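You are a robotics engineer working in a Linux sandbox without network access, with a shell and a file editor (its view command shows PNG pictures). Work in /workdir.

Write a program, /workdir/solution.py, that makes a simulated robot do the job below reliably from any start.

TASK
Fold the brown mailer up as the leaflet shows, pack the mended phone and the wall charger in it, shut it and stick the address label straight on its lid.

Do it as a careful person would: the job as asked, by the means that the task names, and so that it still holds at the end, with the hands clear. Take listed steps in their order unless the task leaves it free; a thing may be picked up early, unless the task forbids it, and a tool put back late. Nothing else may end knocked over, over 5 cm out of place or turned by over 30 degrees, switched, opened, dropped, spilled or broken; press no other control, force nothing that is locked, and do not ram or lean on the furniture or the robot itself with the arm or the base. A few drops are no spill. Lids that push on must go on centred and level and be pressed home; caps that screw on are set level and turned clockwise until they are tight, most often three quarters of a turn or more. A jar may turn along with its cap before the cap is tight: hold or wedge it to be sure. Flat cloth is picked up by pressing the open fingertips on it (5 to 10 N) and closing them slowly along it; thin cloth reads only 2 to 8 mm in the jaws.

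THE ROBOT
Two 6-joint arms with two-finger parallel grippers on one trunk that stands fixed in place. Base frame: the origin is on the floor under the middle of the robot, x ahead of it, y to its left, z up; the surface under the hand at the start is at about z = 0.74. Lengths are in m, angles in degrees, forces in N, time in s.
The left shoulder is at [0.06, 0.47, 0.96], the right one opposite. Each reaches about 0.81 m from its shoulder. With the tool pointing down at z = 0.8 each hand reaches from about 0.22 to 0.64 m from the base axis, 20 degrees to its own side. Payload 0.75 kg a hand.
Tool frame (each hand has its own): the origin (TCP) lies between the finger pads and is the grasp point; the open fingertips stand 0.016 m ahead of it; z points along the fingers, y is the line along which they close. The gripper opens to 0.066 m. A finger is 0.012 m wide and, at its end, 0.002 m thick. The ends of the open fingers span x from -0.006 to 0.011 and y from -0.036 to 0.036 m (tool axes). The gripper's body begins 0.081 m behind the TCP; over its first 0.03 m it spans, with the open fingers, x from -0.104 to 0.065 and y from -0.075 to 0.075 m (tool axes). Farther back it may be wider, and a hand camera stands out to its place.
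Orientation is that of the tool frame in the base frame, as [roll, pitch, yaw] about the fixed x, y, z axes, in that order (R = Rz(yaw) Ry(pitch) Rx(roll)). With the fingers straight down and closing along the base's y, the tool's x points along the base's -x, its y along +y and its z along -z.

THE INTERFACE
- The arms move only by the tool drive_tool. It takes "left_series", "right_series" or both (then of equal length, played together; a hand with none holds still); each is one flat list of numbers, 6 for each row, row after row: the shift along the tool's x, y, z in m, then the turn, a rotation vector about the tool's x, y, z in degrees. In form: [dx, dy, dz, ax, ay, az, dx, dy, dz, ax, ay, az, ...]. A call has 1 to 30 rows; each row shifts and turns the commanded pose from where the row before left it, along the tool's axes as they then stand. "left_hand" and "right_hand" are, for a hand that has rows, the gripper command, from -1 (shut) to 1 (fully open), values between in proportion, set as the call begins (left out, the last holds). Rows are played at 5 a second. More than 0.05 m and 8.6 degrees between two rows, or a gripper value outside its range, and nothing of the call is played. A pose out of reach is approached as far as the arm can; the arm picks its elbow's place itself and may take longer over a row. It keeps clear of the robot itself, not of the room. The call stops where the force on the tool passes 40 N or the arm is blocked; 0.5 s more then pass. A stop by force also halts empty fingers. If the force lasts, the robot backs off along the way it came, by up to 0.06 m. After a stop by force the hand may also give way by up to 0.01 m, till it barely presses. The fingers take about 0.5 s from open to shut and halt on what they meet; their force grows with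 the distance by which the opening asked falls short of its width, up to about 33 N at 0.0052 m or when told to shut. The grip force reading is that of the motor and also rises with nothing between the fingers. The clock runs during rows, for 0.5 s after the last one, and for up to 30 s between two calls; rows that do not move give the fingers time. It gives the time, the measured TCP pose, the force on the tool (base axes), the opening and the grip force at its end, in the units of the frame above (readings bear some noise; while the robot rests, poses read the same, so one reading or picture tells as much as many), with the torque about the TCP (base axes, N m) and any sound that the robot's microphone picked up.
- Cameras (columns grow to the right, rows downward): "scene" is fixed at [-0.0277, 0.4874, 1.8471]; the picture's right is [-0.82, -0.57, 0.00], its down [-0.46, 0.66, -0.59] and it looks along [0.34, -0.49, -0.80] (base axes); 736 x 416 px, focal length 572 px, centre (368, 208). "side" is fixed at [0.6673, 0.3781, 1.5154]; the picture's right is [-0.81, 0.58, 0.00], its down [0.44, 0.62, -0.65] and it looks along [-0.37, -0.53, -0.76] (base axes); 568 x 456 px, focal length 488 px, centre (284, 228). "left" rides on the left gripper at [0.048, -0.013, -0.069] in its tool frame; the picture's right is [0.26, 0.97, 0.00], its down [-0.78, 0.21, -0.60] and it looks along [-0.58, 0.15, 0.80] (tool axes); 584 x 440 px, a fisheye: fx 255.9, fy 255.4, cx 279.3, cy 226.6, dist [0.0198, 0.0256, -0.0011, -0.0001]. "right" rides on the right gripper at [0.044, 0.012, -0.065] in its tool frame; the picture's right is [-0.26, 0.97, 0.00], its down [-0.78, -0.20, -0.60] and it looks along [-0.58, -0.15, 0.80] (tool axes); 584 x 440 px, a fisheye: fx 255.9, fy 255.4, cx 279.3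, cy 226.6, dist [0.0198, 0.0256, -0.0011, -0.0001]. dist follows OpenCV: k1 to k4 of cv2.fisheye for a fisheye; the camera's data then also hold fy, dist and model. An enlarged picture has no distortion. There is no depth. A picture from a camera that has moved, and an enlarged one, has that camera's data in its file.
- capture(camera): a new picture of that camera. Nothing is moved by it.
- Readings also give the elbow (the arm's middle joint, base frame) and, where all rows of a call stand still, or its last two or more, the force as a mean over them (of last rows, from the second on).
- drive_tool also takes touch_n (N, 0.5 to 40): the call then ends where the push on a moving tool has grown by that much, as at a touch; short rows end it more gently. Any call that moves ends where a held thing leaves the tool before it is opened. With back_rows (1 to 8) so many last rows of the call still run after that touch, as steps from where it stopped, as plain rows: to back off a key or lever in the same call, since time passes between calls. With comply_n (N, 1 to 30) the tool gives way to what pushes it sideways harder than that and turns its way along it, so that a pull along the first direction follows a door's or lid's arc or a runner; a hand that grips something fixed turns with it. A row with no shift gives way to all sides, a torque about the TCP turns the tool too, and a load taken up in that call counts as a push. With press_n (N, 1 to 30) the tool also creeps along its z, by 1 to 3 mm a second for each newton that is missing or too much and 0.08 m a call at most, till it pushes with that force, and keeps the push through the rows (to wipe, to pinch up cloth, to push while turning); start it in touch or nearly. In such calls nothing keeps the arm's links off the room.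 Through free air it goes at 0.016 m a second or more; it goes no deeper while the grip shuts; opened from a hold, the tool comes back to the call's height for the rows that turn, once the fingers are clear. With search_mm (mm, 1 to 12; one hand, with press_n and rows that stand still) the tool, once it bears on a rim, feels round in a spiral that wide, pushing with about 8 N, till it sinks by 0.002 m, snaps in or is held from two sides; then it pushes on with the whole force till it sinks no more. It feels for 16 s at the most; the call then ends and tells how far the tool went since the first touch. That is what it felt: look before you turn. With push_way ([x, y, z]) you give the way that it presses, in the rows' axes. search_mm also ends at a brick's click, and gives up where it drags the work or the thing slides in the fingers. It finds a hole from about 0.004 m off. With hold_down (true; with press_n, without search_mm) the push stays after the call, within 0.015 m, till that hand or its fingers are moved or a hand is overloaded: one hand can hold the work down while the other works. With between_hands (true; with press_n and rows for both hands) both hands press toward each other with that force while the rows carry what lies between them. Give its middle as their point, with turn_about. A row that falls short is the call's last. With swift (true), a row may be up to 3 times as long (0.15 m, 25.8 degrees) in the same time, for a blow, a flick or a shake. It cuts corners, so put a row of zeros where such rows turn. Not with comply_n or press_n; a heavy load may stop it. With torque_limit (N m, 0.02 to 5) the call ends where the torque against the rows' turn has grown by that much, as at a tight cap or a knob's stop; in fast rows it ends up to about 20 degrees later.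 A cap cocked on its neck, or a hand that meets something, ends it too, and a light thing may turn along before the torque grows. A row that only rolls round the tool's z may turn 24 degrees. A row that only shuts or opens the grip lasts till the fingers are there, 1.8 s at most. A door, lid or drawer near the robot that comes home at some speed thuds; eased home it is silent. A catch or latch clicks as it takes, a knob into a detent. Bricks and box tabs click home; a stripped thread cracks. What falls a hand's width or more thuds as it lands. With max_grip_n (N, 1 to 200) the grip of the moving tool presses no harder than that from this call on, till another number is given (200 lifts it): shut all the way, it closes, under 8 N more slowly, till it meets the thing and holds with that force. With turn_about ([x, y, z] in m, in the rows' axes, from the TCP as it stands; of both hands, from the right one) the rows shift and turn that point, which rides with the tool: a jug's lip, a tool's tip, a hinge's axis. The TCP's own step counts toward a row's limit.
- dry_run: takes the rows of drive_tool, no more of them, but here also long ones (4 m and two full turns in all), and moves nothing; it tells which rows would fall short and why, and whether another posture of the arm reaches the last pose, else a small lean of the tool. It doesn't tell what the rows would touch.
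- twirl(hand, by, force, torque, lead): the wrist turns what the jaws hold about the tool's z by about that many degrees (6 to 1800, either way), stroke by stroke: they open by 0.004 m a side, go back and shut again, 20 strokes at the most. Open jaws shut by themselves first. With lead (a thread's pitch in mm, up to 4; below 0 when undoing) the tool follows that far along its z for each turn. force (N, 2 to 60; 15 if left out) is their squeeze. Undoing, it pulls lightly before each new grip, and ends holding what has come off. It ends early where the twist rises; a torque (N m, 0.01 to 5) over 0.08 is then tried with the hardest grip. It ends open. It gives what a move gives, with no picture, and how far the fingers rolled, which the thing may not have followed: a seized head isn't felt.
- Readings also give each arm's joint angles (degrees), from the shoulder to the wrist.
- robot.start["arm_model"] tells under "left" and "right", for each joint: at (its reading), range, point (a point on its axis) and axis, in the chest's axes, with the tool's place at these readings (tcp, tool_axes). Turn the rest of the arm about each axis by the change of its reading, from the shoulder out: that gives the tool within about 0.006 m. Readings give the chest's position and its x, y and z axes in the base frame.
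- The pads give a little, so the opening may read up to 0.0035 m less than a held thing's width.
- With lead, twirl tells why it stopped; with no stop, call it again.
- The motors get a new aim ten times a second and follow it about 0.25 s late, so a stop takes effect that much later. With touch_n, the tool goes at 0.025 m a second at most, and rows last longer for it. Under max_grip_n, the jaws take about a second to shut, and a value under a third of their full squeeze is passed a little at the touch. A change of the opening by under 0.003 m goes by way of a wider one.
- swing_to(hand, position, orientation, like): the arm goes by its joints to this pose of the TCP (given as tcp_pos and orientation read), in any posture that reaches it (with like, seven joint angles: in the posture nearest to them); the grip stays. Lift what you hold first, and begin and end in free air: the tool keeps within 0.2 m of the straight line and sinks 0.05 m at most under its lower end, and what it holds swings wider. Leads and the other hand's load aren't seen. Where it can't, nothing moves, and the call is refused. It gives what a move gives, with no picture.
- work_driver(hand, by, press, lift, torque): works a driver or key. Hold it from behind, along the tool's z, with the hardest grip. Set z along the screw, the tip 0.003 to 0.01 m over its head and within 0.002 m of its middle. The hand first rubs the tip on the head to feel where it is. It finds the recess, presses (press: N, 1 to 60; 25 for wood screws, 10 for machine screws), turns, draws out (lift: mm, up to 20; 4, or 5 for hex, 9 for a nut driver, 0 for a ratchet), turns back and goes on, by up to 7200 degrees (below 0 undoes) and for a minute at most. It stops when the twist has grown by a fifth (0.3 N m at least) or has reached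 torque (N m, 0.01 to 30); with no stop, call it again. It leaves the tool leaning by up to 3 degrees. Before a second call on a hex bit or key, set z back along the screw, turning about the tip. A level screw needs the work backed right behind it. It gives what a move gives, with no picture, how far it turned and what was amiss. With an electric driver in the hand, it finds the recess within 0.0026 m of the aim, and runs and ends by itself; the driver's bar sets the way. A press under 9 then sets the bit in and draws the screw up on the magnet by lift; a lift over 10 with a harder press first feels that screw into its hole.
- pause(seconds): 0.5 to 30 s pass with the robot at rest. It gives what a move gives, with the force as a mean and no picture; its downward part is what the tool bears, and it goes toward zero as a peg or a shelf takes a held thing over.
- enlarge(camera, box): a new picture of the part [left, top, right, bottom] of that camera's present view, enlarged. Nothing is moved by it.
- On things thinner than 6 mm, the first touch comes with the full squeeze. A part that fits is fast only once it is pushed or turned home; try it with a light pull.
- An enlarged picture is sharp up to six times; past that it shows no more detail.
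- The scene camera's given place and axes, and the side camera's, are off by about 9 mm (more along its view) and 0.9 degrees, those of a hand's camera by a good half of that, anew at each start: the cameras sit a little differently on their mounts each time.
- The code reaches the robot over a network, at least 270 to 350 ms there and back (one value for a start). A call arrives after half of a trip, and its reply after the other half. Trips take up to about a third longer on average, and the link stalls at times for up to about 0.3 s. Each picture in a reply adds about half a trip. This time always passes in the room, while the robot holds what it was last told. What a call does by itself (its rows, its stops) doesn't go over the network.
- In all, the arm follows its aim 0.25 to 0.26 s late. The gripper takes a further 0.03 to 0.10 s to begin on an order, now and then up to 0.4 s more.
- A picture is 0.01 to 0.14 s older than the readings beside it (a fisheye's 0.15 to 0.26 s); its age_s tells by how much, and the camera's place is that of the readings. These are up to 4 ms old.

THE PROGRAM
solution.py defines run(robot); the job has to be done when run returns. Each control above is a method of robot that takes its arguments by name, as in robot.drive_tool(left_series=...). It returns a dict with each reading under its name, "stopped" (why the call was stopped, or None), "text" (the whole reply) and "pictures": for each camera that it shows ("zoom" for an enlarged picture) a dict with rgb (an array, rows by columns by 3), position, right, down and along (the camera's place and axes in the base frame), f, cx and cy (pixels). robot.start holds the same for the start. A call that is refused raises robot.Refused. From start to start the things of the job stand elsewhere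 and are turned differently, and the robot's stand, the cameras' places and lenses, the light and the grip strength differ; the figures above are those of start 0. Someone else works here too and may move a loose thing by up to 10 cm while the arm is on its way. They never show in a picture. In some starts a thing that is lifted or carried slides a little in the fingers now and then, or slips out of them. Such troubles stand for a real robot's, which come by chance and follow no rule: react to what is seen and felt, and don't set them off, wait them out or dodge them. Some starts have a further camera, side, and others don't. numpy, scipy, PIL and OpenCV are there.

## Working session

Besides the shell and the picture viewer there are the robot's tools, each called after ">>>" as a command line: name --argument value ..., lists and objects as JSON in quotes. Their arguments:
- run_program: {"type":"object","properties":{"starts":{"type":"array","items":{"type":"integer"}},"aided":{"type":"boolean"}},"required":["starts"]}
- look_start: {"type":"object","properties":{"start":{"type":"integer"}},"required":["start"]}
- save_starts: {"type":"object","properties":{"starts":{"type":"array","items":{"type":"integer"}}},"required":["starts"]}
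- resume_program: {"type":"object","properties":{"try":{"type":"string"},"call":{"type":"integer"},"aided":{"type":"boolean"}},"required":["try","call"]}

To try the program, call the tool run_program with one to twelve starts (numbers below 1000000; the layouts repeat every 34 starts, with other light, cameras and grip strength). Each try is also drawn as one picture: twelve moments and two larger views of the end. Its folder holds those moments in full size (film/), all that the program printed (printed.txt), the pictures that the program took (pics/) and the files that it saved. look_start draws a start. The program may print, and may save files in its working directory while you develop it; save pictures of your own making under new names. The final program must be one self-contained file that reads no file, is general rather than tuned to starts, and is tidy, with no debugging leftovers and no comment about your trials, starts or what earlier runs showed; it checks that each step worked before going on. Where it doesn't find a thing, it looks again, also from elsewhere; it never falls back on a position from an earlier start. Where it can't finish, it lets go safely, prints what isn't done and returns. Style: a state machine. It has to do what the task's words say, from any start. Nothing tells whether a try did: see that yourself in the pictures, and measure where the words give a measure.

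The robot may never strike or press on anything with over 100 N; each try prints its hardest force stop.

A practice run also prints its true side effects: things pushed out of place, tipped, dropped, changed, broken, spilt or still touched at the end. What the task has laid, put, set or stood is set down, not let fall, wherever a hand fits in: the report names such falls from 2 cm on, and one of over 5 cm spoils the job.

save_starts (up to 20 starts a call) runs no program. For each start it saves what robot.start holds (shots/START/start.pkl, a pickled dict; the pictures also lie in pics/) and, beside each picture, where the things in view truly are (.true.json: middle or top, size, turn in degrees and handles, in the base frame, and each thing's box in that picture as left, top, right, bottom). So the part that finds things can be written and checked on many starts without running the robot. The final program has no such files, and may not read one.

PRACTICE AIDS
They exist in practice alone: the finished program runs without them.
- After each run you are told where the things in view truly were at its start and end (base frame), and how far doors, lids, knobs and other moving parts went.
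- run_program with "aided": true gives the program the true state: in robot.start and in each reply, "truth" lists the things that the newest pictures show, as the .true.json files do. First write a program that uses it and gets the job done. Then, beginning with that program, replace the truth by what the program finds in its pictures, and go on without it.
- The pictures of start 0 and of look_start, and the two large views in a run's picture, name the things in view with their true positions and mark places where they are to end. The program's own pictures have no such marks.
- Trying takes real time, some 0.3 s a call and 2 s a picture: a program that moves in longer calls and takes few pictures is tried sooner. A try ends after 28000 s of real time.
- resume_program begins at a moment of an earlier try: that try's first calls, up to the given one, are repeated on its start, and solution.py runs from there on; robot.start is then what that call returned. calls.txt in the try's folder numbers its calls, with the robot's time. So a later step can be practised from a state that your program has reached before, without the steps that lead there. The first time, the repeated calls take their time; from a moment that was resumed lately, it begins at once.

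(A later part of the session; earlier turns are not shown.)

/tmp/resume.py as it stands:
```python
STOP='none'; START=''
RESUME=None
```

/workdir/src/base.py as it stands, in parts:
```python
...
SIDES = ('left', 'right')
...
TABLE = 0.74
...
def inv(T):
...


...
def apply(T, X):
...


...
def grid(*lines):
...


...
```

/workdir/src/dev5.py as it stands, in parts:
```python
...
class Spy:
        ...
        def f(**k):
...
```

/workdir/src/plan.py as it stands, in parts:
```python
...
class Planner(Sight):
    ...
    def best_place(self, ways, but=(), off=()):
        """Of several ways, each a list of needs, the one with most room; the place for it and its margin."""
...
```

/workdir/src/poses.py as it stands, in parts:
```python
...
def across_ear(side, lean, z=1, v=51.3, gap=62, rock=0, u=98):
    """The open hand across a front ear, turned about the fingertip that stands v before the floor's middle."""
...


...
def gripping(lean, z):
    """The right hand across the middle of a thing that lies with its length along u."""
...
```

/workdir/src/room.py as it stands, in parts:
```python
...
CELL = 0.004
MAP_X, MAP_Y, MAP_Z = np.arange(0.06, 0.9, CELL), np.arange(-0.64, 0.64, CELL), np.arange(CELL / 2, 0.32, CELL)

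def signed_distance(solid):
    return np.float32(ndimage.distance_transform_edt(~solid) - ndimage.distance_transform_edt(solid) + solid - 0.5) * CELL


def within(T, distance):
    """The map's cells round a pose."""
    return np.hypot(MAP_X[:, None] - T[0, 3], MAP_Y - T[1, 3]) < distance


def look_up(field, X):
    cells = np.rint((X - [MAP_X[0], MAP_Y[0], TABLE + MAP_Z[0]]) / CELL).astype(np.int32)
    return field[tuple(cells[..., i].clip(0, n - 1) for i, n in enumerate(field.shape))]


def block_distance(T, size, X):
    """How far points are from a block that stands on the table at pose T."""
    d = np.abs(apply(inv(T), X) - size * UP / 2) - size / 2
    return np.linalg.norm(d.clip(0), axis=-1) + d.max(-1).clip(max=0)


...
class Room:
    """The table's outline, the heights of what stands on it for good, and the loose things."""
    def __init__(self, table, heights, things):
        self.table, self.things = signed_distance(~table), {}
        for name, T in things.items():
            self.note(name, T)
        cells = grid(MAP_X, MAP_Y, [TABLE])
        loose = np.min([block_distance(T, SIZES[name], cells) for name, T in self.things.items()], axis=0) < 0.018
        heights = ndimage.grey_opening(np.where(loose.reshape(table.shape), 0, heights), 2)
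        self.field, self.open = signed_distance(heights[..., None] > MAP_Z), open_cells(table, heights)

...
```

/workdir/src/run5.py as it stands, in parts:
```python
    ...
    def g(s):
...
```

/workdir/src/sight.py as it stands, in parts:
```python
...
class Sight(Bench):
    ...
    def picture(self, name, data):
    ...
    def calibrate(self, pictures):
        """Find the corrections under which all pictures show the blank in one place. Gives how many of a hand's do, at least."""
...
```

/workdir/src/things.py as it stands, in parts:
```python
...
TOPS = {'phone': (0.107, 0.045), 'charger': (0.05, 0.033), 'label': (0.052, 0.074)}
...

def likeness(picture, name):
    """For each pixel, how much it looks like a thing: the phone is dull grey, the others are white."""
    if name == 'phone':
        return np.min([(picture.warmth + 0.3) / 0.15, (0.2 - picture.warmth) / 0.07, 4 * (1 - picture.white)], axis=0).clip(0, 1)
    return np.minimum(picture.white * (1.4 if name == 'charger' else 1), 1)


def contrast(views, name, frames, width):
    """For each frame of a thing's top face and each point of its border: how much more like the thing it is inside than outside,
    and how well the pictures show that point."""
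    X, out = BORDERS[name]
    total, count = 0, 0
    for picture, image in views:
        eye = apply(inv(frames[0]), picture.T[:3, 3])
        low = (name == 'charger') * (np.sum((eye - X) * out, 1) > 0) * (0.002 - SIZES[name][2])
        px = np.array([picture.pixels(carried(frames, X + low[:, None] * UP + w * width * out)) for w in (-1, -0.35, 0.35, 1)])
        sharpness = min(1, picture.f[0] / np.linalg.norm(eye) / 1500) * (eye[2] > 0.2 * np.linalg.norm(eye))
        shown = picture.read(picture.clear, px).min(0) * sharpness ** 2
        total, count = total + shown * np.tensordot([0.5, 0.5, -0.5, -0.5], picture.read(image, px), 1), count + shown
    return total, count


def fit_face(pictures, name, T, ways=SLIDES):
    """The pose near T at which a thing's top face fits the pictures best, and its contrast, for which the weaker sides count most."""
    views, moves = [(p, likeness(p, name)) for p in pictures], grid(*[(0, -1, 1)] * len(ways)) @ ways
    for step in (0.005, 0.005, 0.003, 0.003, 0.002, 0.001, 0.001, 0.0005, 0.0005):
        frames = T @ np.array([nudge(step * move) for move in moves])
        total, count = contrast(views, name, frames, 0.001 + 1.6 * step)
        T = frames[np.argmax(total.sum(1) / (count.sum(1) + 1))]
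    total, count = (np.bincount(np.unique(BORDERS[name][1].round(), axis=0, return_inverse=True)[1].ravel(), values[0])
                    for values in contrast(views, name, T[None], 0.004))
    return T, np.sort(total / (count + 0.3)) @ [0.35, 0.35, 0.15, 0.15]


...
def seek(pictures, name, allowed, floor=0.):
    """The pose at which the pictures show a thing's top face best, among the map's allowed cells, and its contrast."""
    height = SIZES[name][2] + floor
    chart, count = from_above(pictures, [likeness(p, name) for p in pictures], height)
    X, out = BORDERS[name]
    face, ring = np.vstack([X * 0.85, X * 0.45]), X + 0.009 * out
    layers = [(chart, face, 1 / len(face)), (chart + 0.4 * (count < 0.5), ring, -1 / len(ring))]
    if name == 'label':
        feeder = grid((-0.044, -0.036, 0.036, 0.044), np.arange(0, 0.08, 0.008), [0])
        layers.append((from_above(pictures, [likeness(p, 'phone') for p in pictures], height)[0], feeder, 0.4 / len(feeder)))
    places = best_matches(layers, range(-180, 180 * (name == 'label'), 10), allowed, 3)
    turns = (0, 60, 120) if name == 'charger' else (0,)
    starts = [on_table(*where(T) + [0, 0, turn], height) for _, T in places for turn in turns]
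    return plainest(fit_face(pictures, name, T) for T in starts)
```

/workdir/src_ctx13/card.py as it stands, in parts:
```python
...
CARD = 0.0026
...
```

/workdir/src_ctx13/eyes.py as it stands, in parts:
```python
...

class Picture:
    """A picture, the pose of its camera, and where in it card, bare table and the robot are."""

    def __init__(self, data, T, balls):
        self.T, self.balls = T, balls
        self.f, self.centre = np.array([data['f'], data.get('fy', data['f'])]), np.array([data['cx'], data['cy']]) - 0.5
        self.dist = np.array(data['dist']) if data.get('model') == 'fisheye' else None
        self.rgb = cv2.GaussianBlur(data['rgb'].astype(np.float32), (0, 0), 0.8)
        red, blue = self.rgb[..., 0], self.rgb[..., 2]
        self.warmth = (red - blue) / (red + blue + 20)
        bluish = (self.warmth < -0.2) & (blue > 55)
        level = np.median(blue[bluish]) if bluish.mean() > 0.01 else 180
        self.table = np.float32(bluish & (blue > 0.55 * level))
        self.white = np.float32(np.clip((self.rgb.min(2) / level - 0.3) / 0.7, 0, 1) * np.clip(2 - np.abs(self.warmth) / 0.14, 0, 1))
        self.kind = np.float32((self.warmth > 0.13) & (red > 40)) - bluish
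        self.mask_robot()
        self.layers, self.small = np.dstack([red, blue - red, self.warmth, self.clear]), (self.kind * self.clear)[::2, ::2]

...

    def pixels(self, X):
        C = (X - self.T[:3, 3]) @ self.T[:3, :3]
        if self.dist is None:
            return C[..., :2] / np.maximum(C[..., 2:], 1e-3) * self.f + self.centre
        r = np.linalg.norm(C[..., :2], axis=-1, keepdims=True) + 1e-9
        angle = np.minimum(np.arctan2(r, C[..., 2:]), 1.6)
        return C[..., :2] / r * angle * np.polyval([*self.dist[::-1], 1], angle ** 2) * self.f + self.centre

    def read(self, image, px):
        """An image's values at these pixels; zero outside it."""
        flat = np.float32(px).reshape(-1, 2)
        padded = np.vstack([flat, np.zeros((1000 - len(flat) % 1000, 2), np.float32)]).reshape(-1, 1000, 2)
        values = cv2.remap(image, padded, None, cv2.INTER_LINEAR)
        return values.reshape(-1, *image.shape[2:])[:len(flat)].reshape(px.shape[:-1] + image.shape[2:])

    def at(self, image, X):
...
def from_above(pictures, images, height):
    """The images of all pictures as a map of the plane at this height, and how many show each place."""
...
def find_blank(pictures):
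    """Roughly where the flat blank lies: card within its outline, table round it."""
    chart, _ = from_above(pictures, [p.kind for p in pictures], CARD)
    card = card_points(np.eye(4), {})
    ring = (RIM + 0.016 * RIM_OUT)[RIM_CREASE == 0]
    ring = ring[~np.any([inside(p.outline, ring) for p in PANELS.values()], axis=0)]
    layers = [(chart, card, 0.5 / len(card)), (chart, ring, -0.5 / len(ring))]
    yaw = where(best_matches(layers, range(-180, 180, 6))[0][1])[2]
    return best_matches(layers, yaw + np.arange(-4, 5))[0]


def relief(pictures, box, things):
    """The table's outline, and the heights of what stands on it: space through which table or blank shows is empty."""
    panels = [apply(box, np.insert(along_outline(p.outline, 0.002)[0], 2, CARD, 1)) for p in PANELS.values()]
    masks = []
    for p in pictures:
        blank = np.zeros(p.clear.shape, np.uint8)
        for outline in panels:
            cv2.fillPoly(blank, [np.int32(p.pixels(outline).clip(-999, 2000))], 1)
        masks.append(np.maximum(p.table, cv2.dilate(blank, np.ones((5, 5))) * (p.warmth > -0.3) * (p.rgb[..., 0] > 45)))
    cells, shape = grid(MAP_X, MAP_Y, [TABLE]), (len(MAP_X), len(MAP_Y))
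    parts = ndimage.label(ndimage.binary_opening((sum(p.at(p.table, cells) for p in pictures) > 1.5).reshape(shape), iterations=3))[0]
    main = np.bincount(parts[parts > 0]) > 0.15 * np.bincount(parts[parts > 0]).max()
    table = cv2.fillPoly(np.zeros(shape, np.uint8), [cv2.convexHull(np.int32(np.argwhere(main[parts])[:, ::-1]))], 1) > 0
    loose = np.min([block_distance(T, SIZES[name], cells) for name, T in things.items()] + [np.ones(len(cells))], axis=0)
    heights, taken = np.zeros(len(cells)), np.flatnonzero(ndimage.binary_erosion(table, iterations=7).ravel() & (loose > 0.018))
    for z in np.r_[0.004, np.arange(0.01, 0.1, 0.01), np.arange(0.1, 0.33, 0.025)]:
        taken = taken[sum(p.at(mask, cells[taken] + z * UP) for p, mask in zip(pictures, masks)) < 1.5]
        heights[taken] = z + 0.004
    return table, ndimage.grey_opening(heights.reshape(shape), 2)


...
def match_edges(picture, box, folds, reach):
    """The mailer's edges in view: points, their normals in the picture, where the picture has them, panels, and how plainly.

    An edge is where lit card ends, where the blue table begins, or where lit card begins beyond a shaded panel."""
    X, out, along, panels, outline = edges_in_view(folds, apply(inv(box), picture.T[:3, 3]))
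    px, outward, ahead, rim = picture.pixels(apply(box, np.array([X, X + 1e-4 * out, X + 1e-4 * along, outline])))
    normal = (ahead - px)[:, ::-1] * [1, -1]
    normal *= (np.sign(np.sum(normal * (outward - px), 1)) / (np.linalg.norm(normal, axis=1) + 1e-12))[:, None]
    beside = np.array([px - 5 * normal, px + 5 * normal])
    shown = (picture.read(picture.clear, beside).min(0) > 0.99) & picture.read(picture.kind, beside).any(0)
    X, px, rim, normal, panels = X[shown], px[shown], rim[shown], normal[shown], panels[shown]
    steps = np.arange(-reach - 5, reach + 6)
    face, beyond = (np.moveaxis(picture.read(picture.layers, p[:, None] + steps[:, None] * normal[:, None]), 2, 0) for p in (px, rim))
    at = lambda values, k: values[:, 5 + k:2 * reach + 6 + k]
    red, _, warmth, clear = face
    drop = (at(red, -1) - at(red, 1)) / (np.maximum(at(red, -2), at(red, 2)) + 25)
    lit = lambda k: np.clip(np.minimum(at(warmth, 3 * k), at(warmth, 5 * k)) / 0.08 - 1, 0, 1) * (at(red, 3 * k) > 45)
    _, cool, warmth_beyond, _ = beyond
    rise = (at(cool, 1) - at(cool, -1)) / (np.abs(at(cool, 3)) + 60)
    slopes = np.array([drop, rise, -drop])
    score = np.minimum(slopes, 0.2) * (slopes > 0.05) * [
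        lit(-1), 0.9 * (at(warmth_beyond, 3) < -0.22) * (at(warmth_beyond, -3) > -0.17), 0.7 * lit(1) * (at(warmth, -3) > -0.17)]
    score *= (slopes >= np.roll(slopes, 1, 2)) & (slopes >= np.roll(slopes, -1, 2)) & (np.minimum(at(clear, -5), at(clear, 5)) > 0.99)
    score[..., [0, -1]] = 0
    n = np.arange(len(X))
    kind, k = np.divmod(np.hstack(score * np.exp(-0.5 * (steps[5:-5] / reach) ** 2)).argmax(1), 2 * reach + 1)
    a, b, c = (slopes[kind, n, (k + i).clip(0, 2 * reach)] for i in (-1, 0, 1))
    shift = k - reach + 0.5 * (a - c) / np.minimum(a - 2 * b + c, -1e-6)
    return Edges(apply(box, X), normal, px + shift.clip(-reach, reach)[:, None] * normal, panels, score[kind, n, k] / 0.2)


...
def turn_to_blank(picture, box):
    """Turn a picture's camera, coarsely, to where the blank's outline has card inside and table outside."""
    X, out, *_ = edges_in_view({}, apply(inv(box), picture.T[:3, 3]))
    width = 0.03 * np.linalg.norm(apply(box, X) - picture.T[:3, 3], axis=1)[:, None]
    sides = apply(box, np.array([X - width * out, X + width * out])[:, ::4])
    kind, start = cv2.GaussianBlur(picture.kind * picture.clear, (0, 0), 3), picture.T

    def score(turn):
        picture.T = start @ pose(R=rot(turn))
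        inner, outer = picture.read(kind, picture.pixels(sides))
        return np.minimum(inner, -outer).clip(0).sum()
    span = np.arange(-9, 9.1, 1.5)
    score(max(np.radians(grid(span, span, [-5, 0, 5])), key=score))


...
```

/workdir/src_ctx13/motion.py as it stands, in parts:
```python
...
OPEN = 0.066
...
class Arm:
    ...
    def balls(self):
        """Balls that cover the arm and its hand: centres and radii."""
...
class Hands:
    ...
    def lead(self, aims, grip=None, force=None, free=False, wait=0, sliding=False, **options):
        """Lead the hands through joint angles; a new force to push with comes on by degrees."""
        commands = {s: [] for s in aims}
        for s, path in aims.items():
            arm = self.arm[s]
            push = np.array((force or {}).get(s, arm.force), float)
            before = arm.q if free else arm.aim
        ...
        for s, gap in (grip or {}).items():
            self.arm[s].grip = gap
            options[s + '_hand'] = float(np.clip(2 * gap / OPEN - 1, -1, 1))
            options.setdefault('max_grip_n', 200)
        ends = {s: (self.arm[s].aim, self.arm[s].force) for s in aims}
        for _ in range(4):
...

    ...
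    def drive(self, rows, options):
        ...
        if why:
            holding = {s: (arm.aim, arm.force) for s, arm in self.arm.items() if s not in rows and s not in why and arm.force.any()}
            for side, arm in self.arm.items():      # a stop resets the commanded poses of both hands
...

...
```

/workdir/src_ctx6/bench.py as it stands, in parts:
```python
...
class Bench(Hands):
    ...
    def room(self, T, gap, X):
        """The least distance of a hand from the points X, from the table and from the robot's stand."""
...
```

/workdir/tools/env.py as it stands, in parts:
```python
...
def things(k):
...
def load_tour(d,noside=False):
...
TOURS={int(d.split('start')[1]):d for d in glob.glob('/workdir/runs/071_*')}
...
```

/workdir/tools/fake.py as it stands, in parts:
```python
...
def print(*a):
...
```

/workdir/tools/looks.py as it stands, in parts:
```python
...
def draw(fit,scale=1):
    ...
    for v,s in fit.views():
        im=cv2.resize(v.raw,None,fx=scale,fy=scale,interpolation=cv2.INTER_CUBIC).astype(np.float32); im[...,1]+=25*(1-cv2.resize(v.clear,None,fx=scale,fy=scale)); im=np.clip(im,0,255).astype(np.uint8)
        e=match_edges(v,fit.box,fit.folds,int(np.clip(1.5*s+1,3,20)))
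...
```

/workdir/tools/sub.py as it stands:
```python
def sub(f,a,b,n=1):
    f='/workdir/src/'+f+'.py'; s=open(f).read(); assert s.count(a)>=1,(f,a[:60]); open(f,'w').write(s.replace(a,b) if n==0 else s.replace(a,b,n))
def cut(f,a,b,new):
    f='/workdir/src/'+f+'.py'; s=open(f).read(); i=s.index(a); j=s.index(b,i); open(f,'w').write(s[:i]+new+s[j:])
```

```bash
cd /workdir; cat > /tmp/e4.py <<'EOF'
exec(open('/workdir/tools/sub.py').read())
cut('eyes','class Picture:','    def pixels(self, X):','''Colours = namedtuple('Colours', 'red blue warmth card bluish clear')


def colours(values):
    """What a picture's layers say at some of its pixels."""
    red, blue, clear = (np.float32(values[..., i]) for i in (0, 2, 3))
    warmth = (red - blue) / (red + blue + 20)
    return Colours(red, blue, warmth, (warmth > 0.13) & (red > 40), (warmth < -0.2) & (blue > 55), clear > 252)


class Picture:
    """A picture, the pose of its camera, and where in it card, bare table and the robot are."""

    def __init__(self, data, T, balls):
        self.T, self.balls = T, balls
        self.f, self.centre = np.array([data['f'], data.get('fy', data['f'])]), np.array([data['cx'], data['cy']]) - 0.5
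        self.dist = np.array(data['dist']) if data.get('model') == 'fisheye' else None
        self.layers = cv2.cvtColor(cv2.GaussianBlur(np.uint8(data['rgb']), (7, 7), 0.8), cv2.COLOR_RGB2RGBA)
        c = colours(self.layers)
        self.level = np.median(c.blue[c.bluish]) if c.bluish.mean() > 0.01 else 180
        self.table = np.uint8(c.bluish & (c.blue > 0.55 * self.level))
        self.mask_robot(np.uint8((c.card & (c.red > 60)) | self.table | (self.white() > 0.7)))
        self.layers[..., 3] = 255 * self.clear
        self.small = np.int8(self.kind()[::2, ::2])

    def white(self):
        grey = np.clip(2 - np.abs(colours(self.layers).warmth) / 0.14, 0, 1)
        return np.float32(np.clip((self.layers[..., :3].min(2) / np.float32(self.level) - 0.3) / 0.7, 0, 1) * grey)

    def kind(self):
        """1 where card shows, -1 where the table does."""
        c = colours(self.layers)
        return (np.float32(c.card) - c.bluish) * c.clear

    def mask_robot(self, plain):
        """free: where the robot cannot be; clear: that, and where else something plainly shows."""
        self.free = np.ones(plain.shape, np.uint8)
        C = apply(inv(self.T), self.balls[:, :3])
        far = np.linalg.norm(C, axis=1)
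        shown = (C[:, 2] > 0.3 * far) & (far > 1.3 * self.balls[:, 3])
        size = self.balls[:, 3] * self.f[0] / (far if self.dist is not None else np.maximum(C[:, 2], 0.01))
        for px, r in zip(self.pixels(self.balls[shown, :3]), size[shown]):
            cv2.circle(self.free, (int(px[0]), int(px[1])), int(r) + 1, 0, -1)
        self.clear = self.free | cv2.erode(cv2.morphologyEx(plain, cv2.MORPH_CLOSE, np.ones((9, 9))), np.ones((3, 3)))
        if self.dist is not None:
            rows, columns = np.indices(self.clear.shape)
            rim = np.hypot(columns - self.centre[0], rows - self.centre[1]) > 1.06 * self.f[0]
            self.clear[rim] = self.free[rim] = 0

''')
sub('eyes',"        values = cv2.remap(image, padded, None, cv2.INTER_LINEAR)\n","        values = np.float32(cv2.remap(image, padded, None, cv2.INTER_LINEAR))\n")
sub('eyes',"from_above(pictures, [p.kind for p in pictures], CARD)","from_above(pictures, map(Picture.kind, pictures), CARD)")
sub('eyes',"        masks.append(np.maximum(p.table, cv2.dilate(blank, np.ones((5, 5))) * (p.warmth > -0.3) * (p.rgb[..., 0] > 45)))","        c = colours(p.layers)\n        masks.append(p.table | cv2.dilate(blank, np.ones((5, 5))) * ((c.warmth > -0.3) & (c.red > 45)))")
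cut('eyes',"    beside = np.array([px - 5","    X, px, rim, normal, panels =","""    beside = colours(picture.read(picture.layers, np.array([px - 5 * normal, px + 5 * normal])))
    shown = beside.clear.all(0) & (beside.card | beside.bluish).any(0)
""")
sub('eyes',"(np.moveaxis(picture.read(picture.layers, p[:, None] + steps[:, None] * normal[:, None]), 2, 0) for p in (px, rim))","(colours(picture.read(picture.layers, p[:, None] + steps[:, None] * normal[:, None])) for p in (px, rim))")
sub('eyes',"    red, _, warmth, clear = face\n","    red, warmth, cool = face.red, face.warmth, beyond.blue - beyond.red\n")
sub('eyes',"    _, cool, warmth_beyond, _ = beyond\n","")
sub('eyes',"warmth_beyond","beyond.warmth",0)
sub('eyes',"(np.minimum(at(clear, -5), at(clear, 5)) > 0.99)","at(face.clear, -5) & at(face.clear, 5)")
sub('eyes',"cv2.GaussianBlur(picture.kind * picture.clear, (0, 0), 3)","cv2.GaussianBlur(picture.kind(), (0, 0), 3)")
cut('things',"    if name == 'phone':","\n\ndef contrast",'''    if name == 'phone':
        warmth = colours(picture.layers).warmth
        like = np.min([(warmth + 0.3) / 0.15, (0.2 - warmth) / 0.07, 4 * (1 - picture.white())], axis=0)
    else:
        like = picture.white() * (1.4 if name == 'charger' else 1)
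    return np.uint8(255 * like.clip(0, 1))
''')
sub('things',"def likeness(picture, name):","def likeness(picture, name):")
sub('things',"""    \"\"\"For each pixel, how much it looks like a thing: the phone is dull grey, the others are white.\"\"\"\n""","""    \"\"\"For each pixel, how much it looks like a thing, up to 255: the phone is dull grey, the others are white.\"\"\"\n    if name not in picture.likeness:\n        picture.likeness[name] = LIKE\n""") if 0 else None
cut('things',"def likeness(picture, name):","def contrast",'''def likeness(picture, name):
    """For each pixel, how much it looks like a thing, up to 255: the phone is dull grey, the others are white."""
    if name not in picture.likeness:
        white, warmth = picture.white(), colours(picture.layers).warmth
        dull = np.min([(warmth + 0.3) / 0.15, (0.2 - warmth) / 0.07, 4 * (1 - white)], axis=0)
        picture.likeness[name] = np.uint8(255 * {'phone': dull, 'charger': 1.4 * white, 'label': white}[name].clip(0, 1))
    return picture.likeness[name]


''')
sub('eyes',"        self.T, self.balls = T, balls\n","        self.T, self.balls, self.likeness = T, balls, {}\n")
sub('things',"def contrast(views, name, frames, width):","def contrast(pictures, name, frames, width):")
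sub('things',"    for picture, image in views:","    for picture in pictures:")
sub('things',"        total, count = total + shown * np.tensordot([0.5, 0.5, -0.5, -0.5], picture.read(image, px), 1), count + shown","        total, count = total + shown * np.tensordot([1, 1, -1, -1], picture.read(likeness(picture, name), px), 1) / 510, count + shown")
sub('things',"    views, moves = [(p, likeness(p, name)) for p in pictures], grid(","    moves = grid(")
sub('things',"contrast(views,","contrast(pictures,",0)
sub('things',"    chart, count = from_above(pictures, [likeness(p, name) for p in pictures], height)\n","    charted = lambda like: from_above(pictures, (likeness(p, like) / np.float32(255) for p in pictures), height)\n    chart, count = charted(name)\n")
sub('things',"(from_above(pictures, [likeness(p, 'phone') for p in pictures], height)[0], feeder,","(charted('phone')[0], feeder,")
# room
cut('room',"def signed_distance(solid):","def within",'''def signed_distance(solid):
    outer, inner = (cv2.distanceTransform(np.uint8(cells), cv2.DIST_L2, cv2.DIST_MASK_PRECISE) for cells in (~solid, solid))
    return (outer - inner + solid - np.float32(0.5)).clip(-12, 12) * np.float32(CELL)


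def distance_field(heights):
    """How far each place over the map is from what stands there, up to a few centimetres."""
    level = np.dstack([signed_distance(heights > z) for z in MAP_Z])
    field = level.copy()
    for k in range(1, 12):
        np.minimum(field[..., k:], np.hypot(level[..., :-k].clip(0), np.float32((k - 0.5) * CELL)), out=field[..., k:])
    return field


''')
sub('room',"signed_distance(heights[..., None] > MAP_Z)","distance_field(heights)")
cut('room',"    cells = np.rint((X - [MAP_X[0]","\n\n\ndef block_distance",'''    first = MAP_X[0], MAP_Y[0], TABLE + MAP_Z[0]
    return field[tuple(np.int16(np.rint((X[..., i] - float(first[i])) / CELL)).clip(0, n - 1) for i, n in enumerate(field.shape))]''')
# motion
sub('motion',"if s not in rows and s not in why and arm.force.any()}","if s not in rows and f'{s} hand' not in why and arm.force.any()}")
sub('motion','''            self.arm[s].grip = gap
            options[s + '_hand'] = float(np.clip(2 * gap / OPEN - 1, -1, 1))
''','''            if abs(gap - self.arm[s].grip) > 0.003:     # a smaller change would open the fingers on the way
                self.arm[s].grip = gap
                options[s + '_hand'] = float(np.clip(2 * gap / OPEN - 1, -1, 1))
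''')
EOF
python3 /tmp/e4.py; sed -i 's/1-cv2.resize(v.clear/1.-cv2.resize(v.clear/' tools/looks.py; cat > /tmp/c2.py <<'EOF'
exec(open('/workdir/tools/env.py').read()); import resource
rss=lambda t:print(t,resource.getrusage(0).ru_maxrss//1024,f'{time.time()-t0:.0f}s',end='; ')
t0=time.time(); rss('base'); g,P=load_tour(TOURS[7]); rss('tour%d'%len(P)); sc,g.box=find_blank(P); rss('blank'); n=g.calibrate(P); rss('cal'); table,H=relief(P,g.box); rss('relief')
th={n:seek(P,n,table)[0] for n in TOPS}; rss('seek'); del P; g.room=Room(table,H,th); rss('room')
g.best_place({s:[(s,across_ear(s,0),OPEN)] for s in SIDES}); rss('place'); g.best_place({s:[(s,across_ear(s,0),OPEN)] for s in SIDES},off=[g.room.things['phone']@gripping(8,5)]); rss('off')
EOF
export OMP_NUM_THREADS=1; python3 /tmp/c2.py; echo; (python3 /tmp/c1.py 0 & python3 /tmp/c1.py 1; wait) 2>&1 | sed 's/LOW/0.07/' | tail -12
```

```text
base 96 0s; tour30 196 4s; blank 206 6s; cal 208 12s; relief 211 13s; seek 227 20s; room 254 21s; place 254 22s; off 445 25s; 
Traceback (most recent call last):
  File "/tmp/c1.py", line 12, in <module>
    T,c=seek(P,name,table&((H<0.07)|(name=='label'))); t=th[LONG[name]]; found[name]=T
                              ^^^
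NameError: name '0.07' is not defined
Traceback (most recent call last):
  File "/tmp/c1.py", line 12, in <module>
    T,c=seek(P,name,table&((H<0.07)|(name=='label'))); t=th[LONG[name]]; found[name]=T
                              ^^^
NameError: name '0.07' is not defined
```

```bash
cd /workdir; ls; wc -l src/*; cat mk.sh; cat /tmp/c1.py; cat /tmp/c2.py
```

```text
__pycache__
cal12.pkl
exp
mk.sh
old
pics
runs
shots
solution.py
src
src_ctx10
src_ctx11
src_ctx12
src_ctx13
src_ctx6
src_ctx7
src_ctx8
src_ctx9
start0
tools
view
   132 src/base.py
   110 src/bench.py
   135 src/card.py
    68 src/dev5.py
   203 src/eyes.py
    17 src/eyes5.py
   604 src/job.py
   279 src/motion.py
   330 src/plan.py
   176 src/poses.py
    89 src/room.py
    23 src/run5.py
    44 src/shape.py
   181 src/sight.py
    74 src/things.py
   162 src/track.py
    22 src/truth5.py
  2649 total
# sh mk.sh truth|eyes STOP [RUN CALL [START]]
cd /workdir
python3 - "$2" "$3" "$4" "$5" <<'P' > /tmp/resume.py
import sys,glob,pickle
print('STOP=%r; START=%r'%(sys.argv[1],sys.argv[4]))
if sys.argv[2]:
    n=int(sys.argv[3]); snaps,keep=pickle.load(open(glob.glob('runs/'+sys.argv[2]+'*')[0]+'/snaps.pkl','rb')); print('RESUME=',(n,snaps[n],keep))
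else: print('RESUME=None')
P
cd src; cat base.py motion.py shape.py card.py room.py eyes.py $(ls track.py things.py 2>/dev/null) poses.py bench.py sight.py plan.py job.py ${EXP:+../$EXP} /tmp/resume.py dev5.py ${1}5.py run5.py > ../solution.py; cd ..; python3 -m py_compile solution.py
exec(open('/workdir/tools/env.py').read())
np.set_printoptions(precision=1)
LONG={'phone':'mended phone','charger':'wall charger','label':'address label'}
ims=[]
for k in sorted(TOURS)[int(sys.argv[1])::2]:
    t0=time.time(); g,P=load_tour(TOURS[k],True); sc,g.box=find_blank(P); n=g.calibrate(P); t1=time.time()
    g0,_=cal(k); th=things(k)
    q={s:g0.arm[s].posture(g0.box@hand(s,[60,0,10],(20,0))) for s in SIDES}
    d=[deviation(inv(g0.box)@g0.arm[s].true(q[s]),inv(g.box)@g.arm[s].true(q[s]))*np.repeat([1000,57.3],3) for s in SIDES]
    P=[p for p in P if p.name in SIDES or p.name in g.trusted]; table,H=relief(P,g.box); t2=time.time(); m=th['brown mailer']; D=g.box@inv(on_table(*m['centre'][:2],m['yaw'])); o=[]; found={}
    for name in TOPS:
        T,c=seek(P,name,table&((H<LOW)|(name=='label'))); t=th[LONG[name]]; found[name]=T
        e=apply(inv(T)@D,t['centre'])*1000; i,j=np.rint((T[:2,3]-[MAP_X[0],MAP_Y[0]])/CELL).astype(int)
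        o.append(f"{name} c{c:.2f} e({e[0]:.0f},{e[1]:.0f},{(t['yaw']-where(inv(D)@T)[2]+90)%180-90:.0f}) h{H[i-2:i+3,j-2:j+3].max()*1000:.0f}")
    print(k,f'{sc:.2f}',n,g.trusted,*d,*o,f'{t1-t0:.0f} {t2-t1:.0f} {time.time()-t2:.0f}',flush=True)
    im=np.dstack([np.minimum(H/.15,1)*255,(H>0)*120,table*120]); ims.append(tag(im[::-1,::-1],k))
np.save(f'/tmp/c1_{sys.argv[1]}.npy',np.array(ims))
exec(open('/workdir/tools/env.py').read()); import resource
rss=lambda t:print(t,resource.getrusage(0).ru_maxrss//1024,f'{time.time()-t0:.0f}s',end='; ')
t0=time.time(); rss('base'); g,P=load_tour(TOURS[7]); rss('tour%d'%len(P)); sc,g.box=find_blank(P); rss('blank'); n=g.calibrate(P); rss('cal'); table,H=relief(P,g.box); rss('relief')
th={n:seek(P,n,table)[0] for n in TOPS}; rss('seek'); del P; g.room=Room(table,H,th); rss('room')
g.best_place({s:[(s,across_ear(s,0),OPEN)] for s in SIDES}); rss('place'); g.best_place({s:[(s,across_ear(s,0),OPEN)] for s in SIDES},off=[g.room.things['phone']@gripping(8,5)]); rss('off')
```

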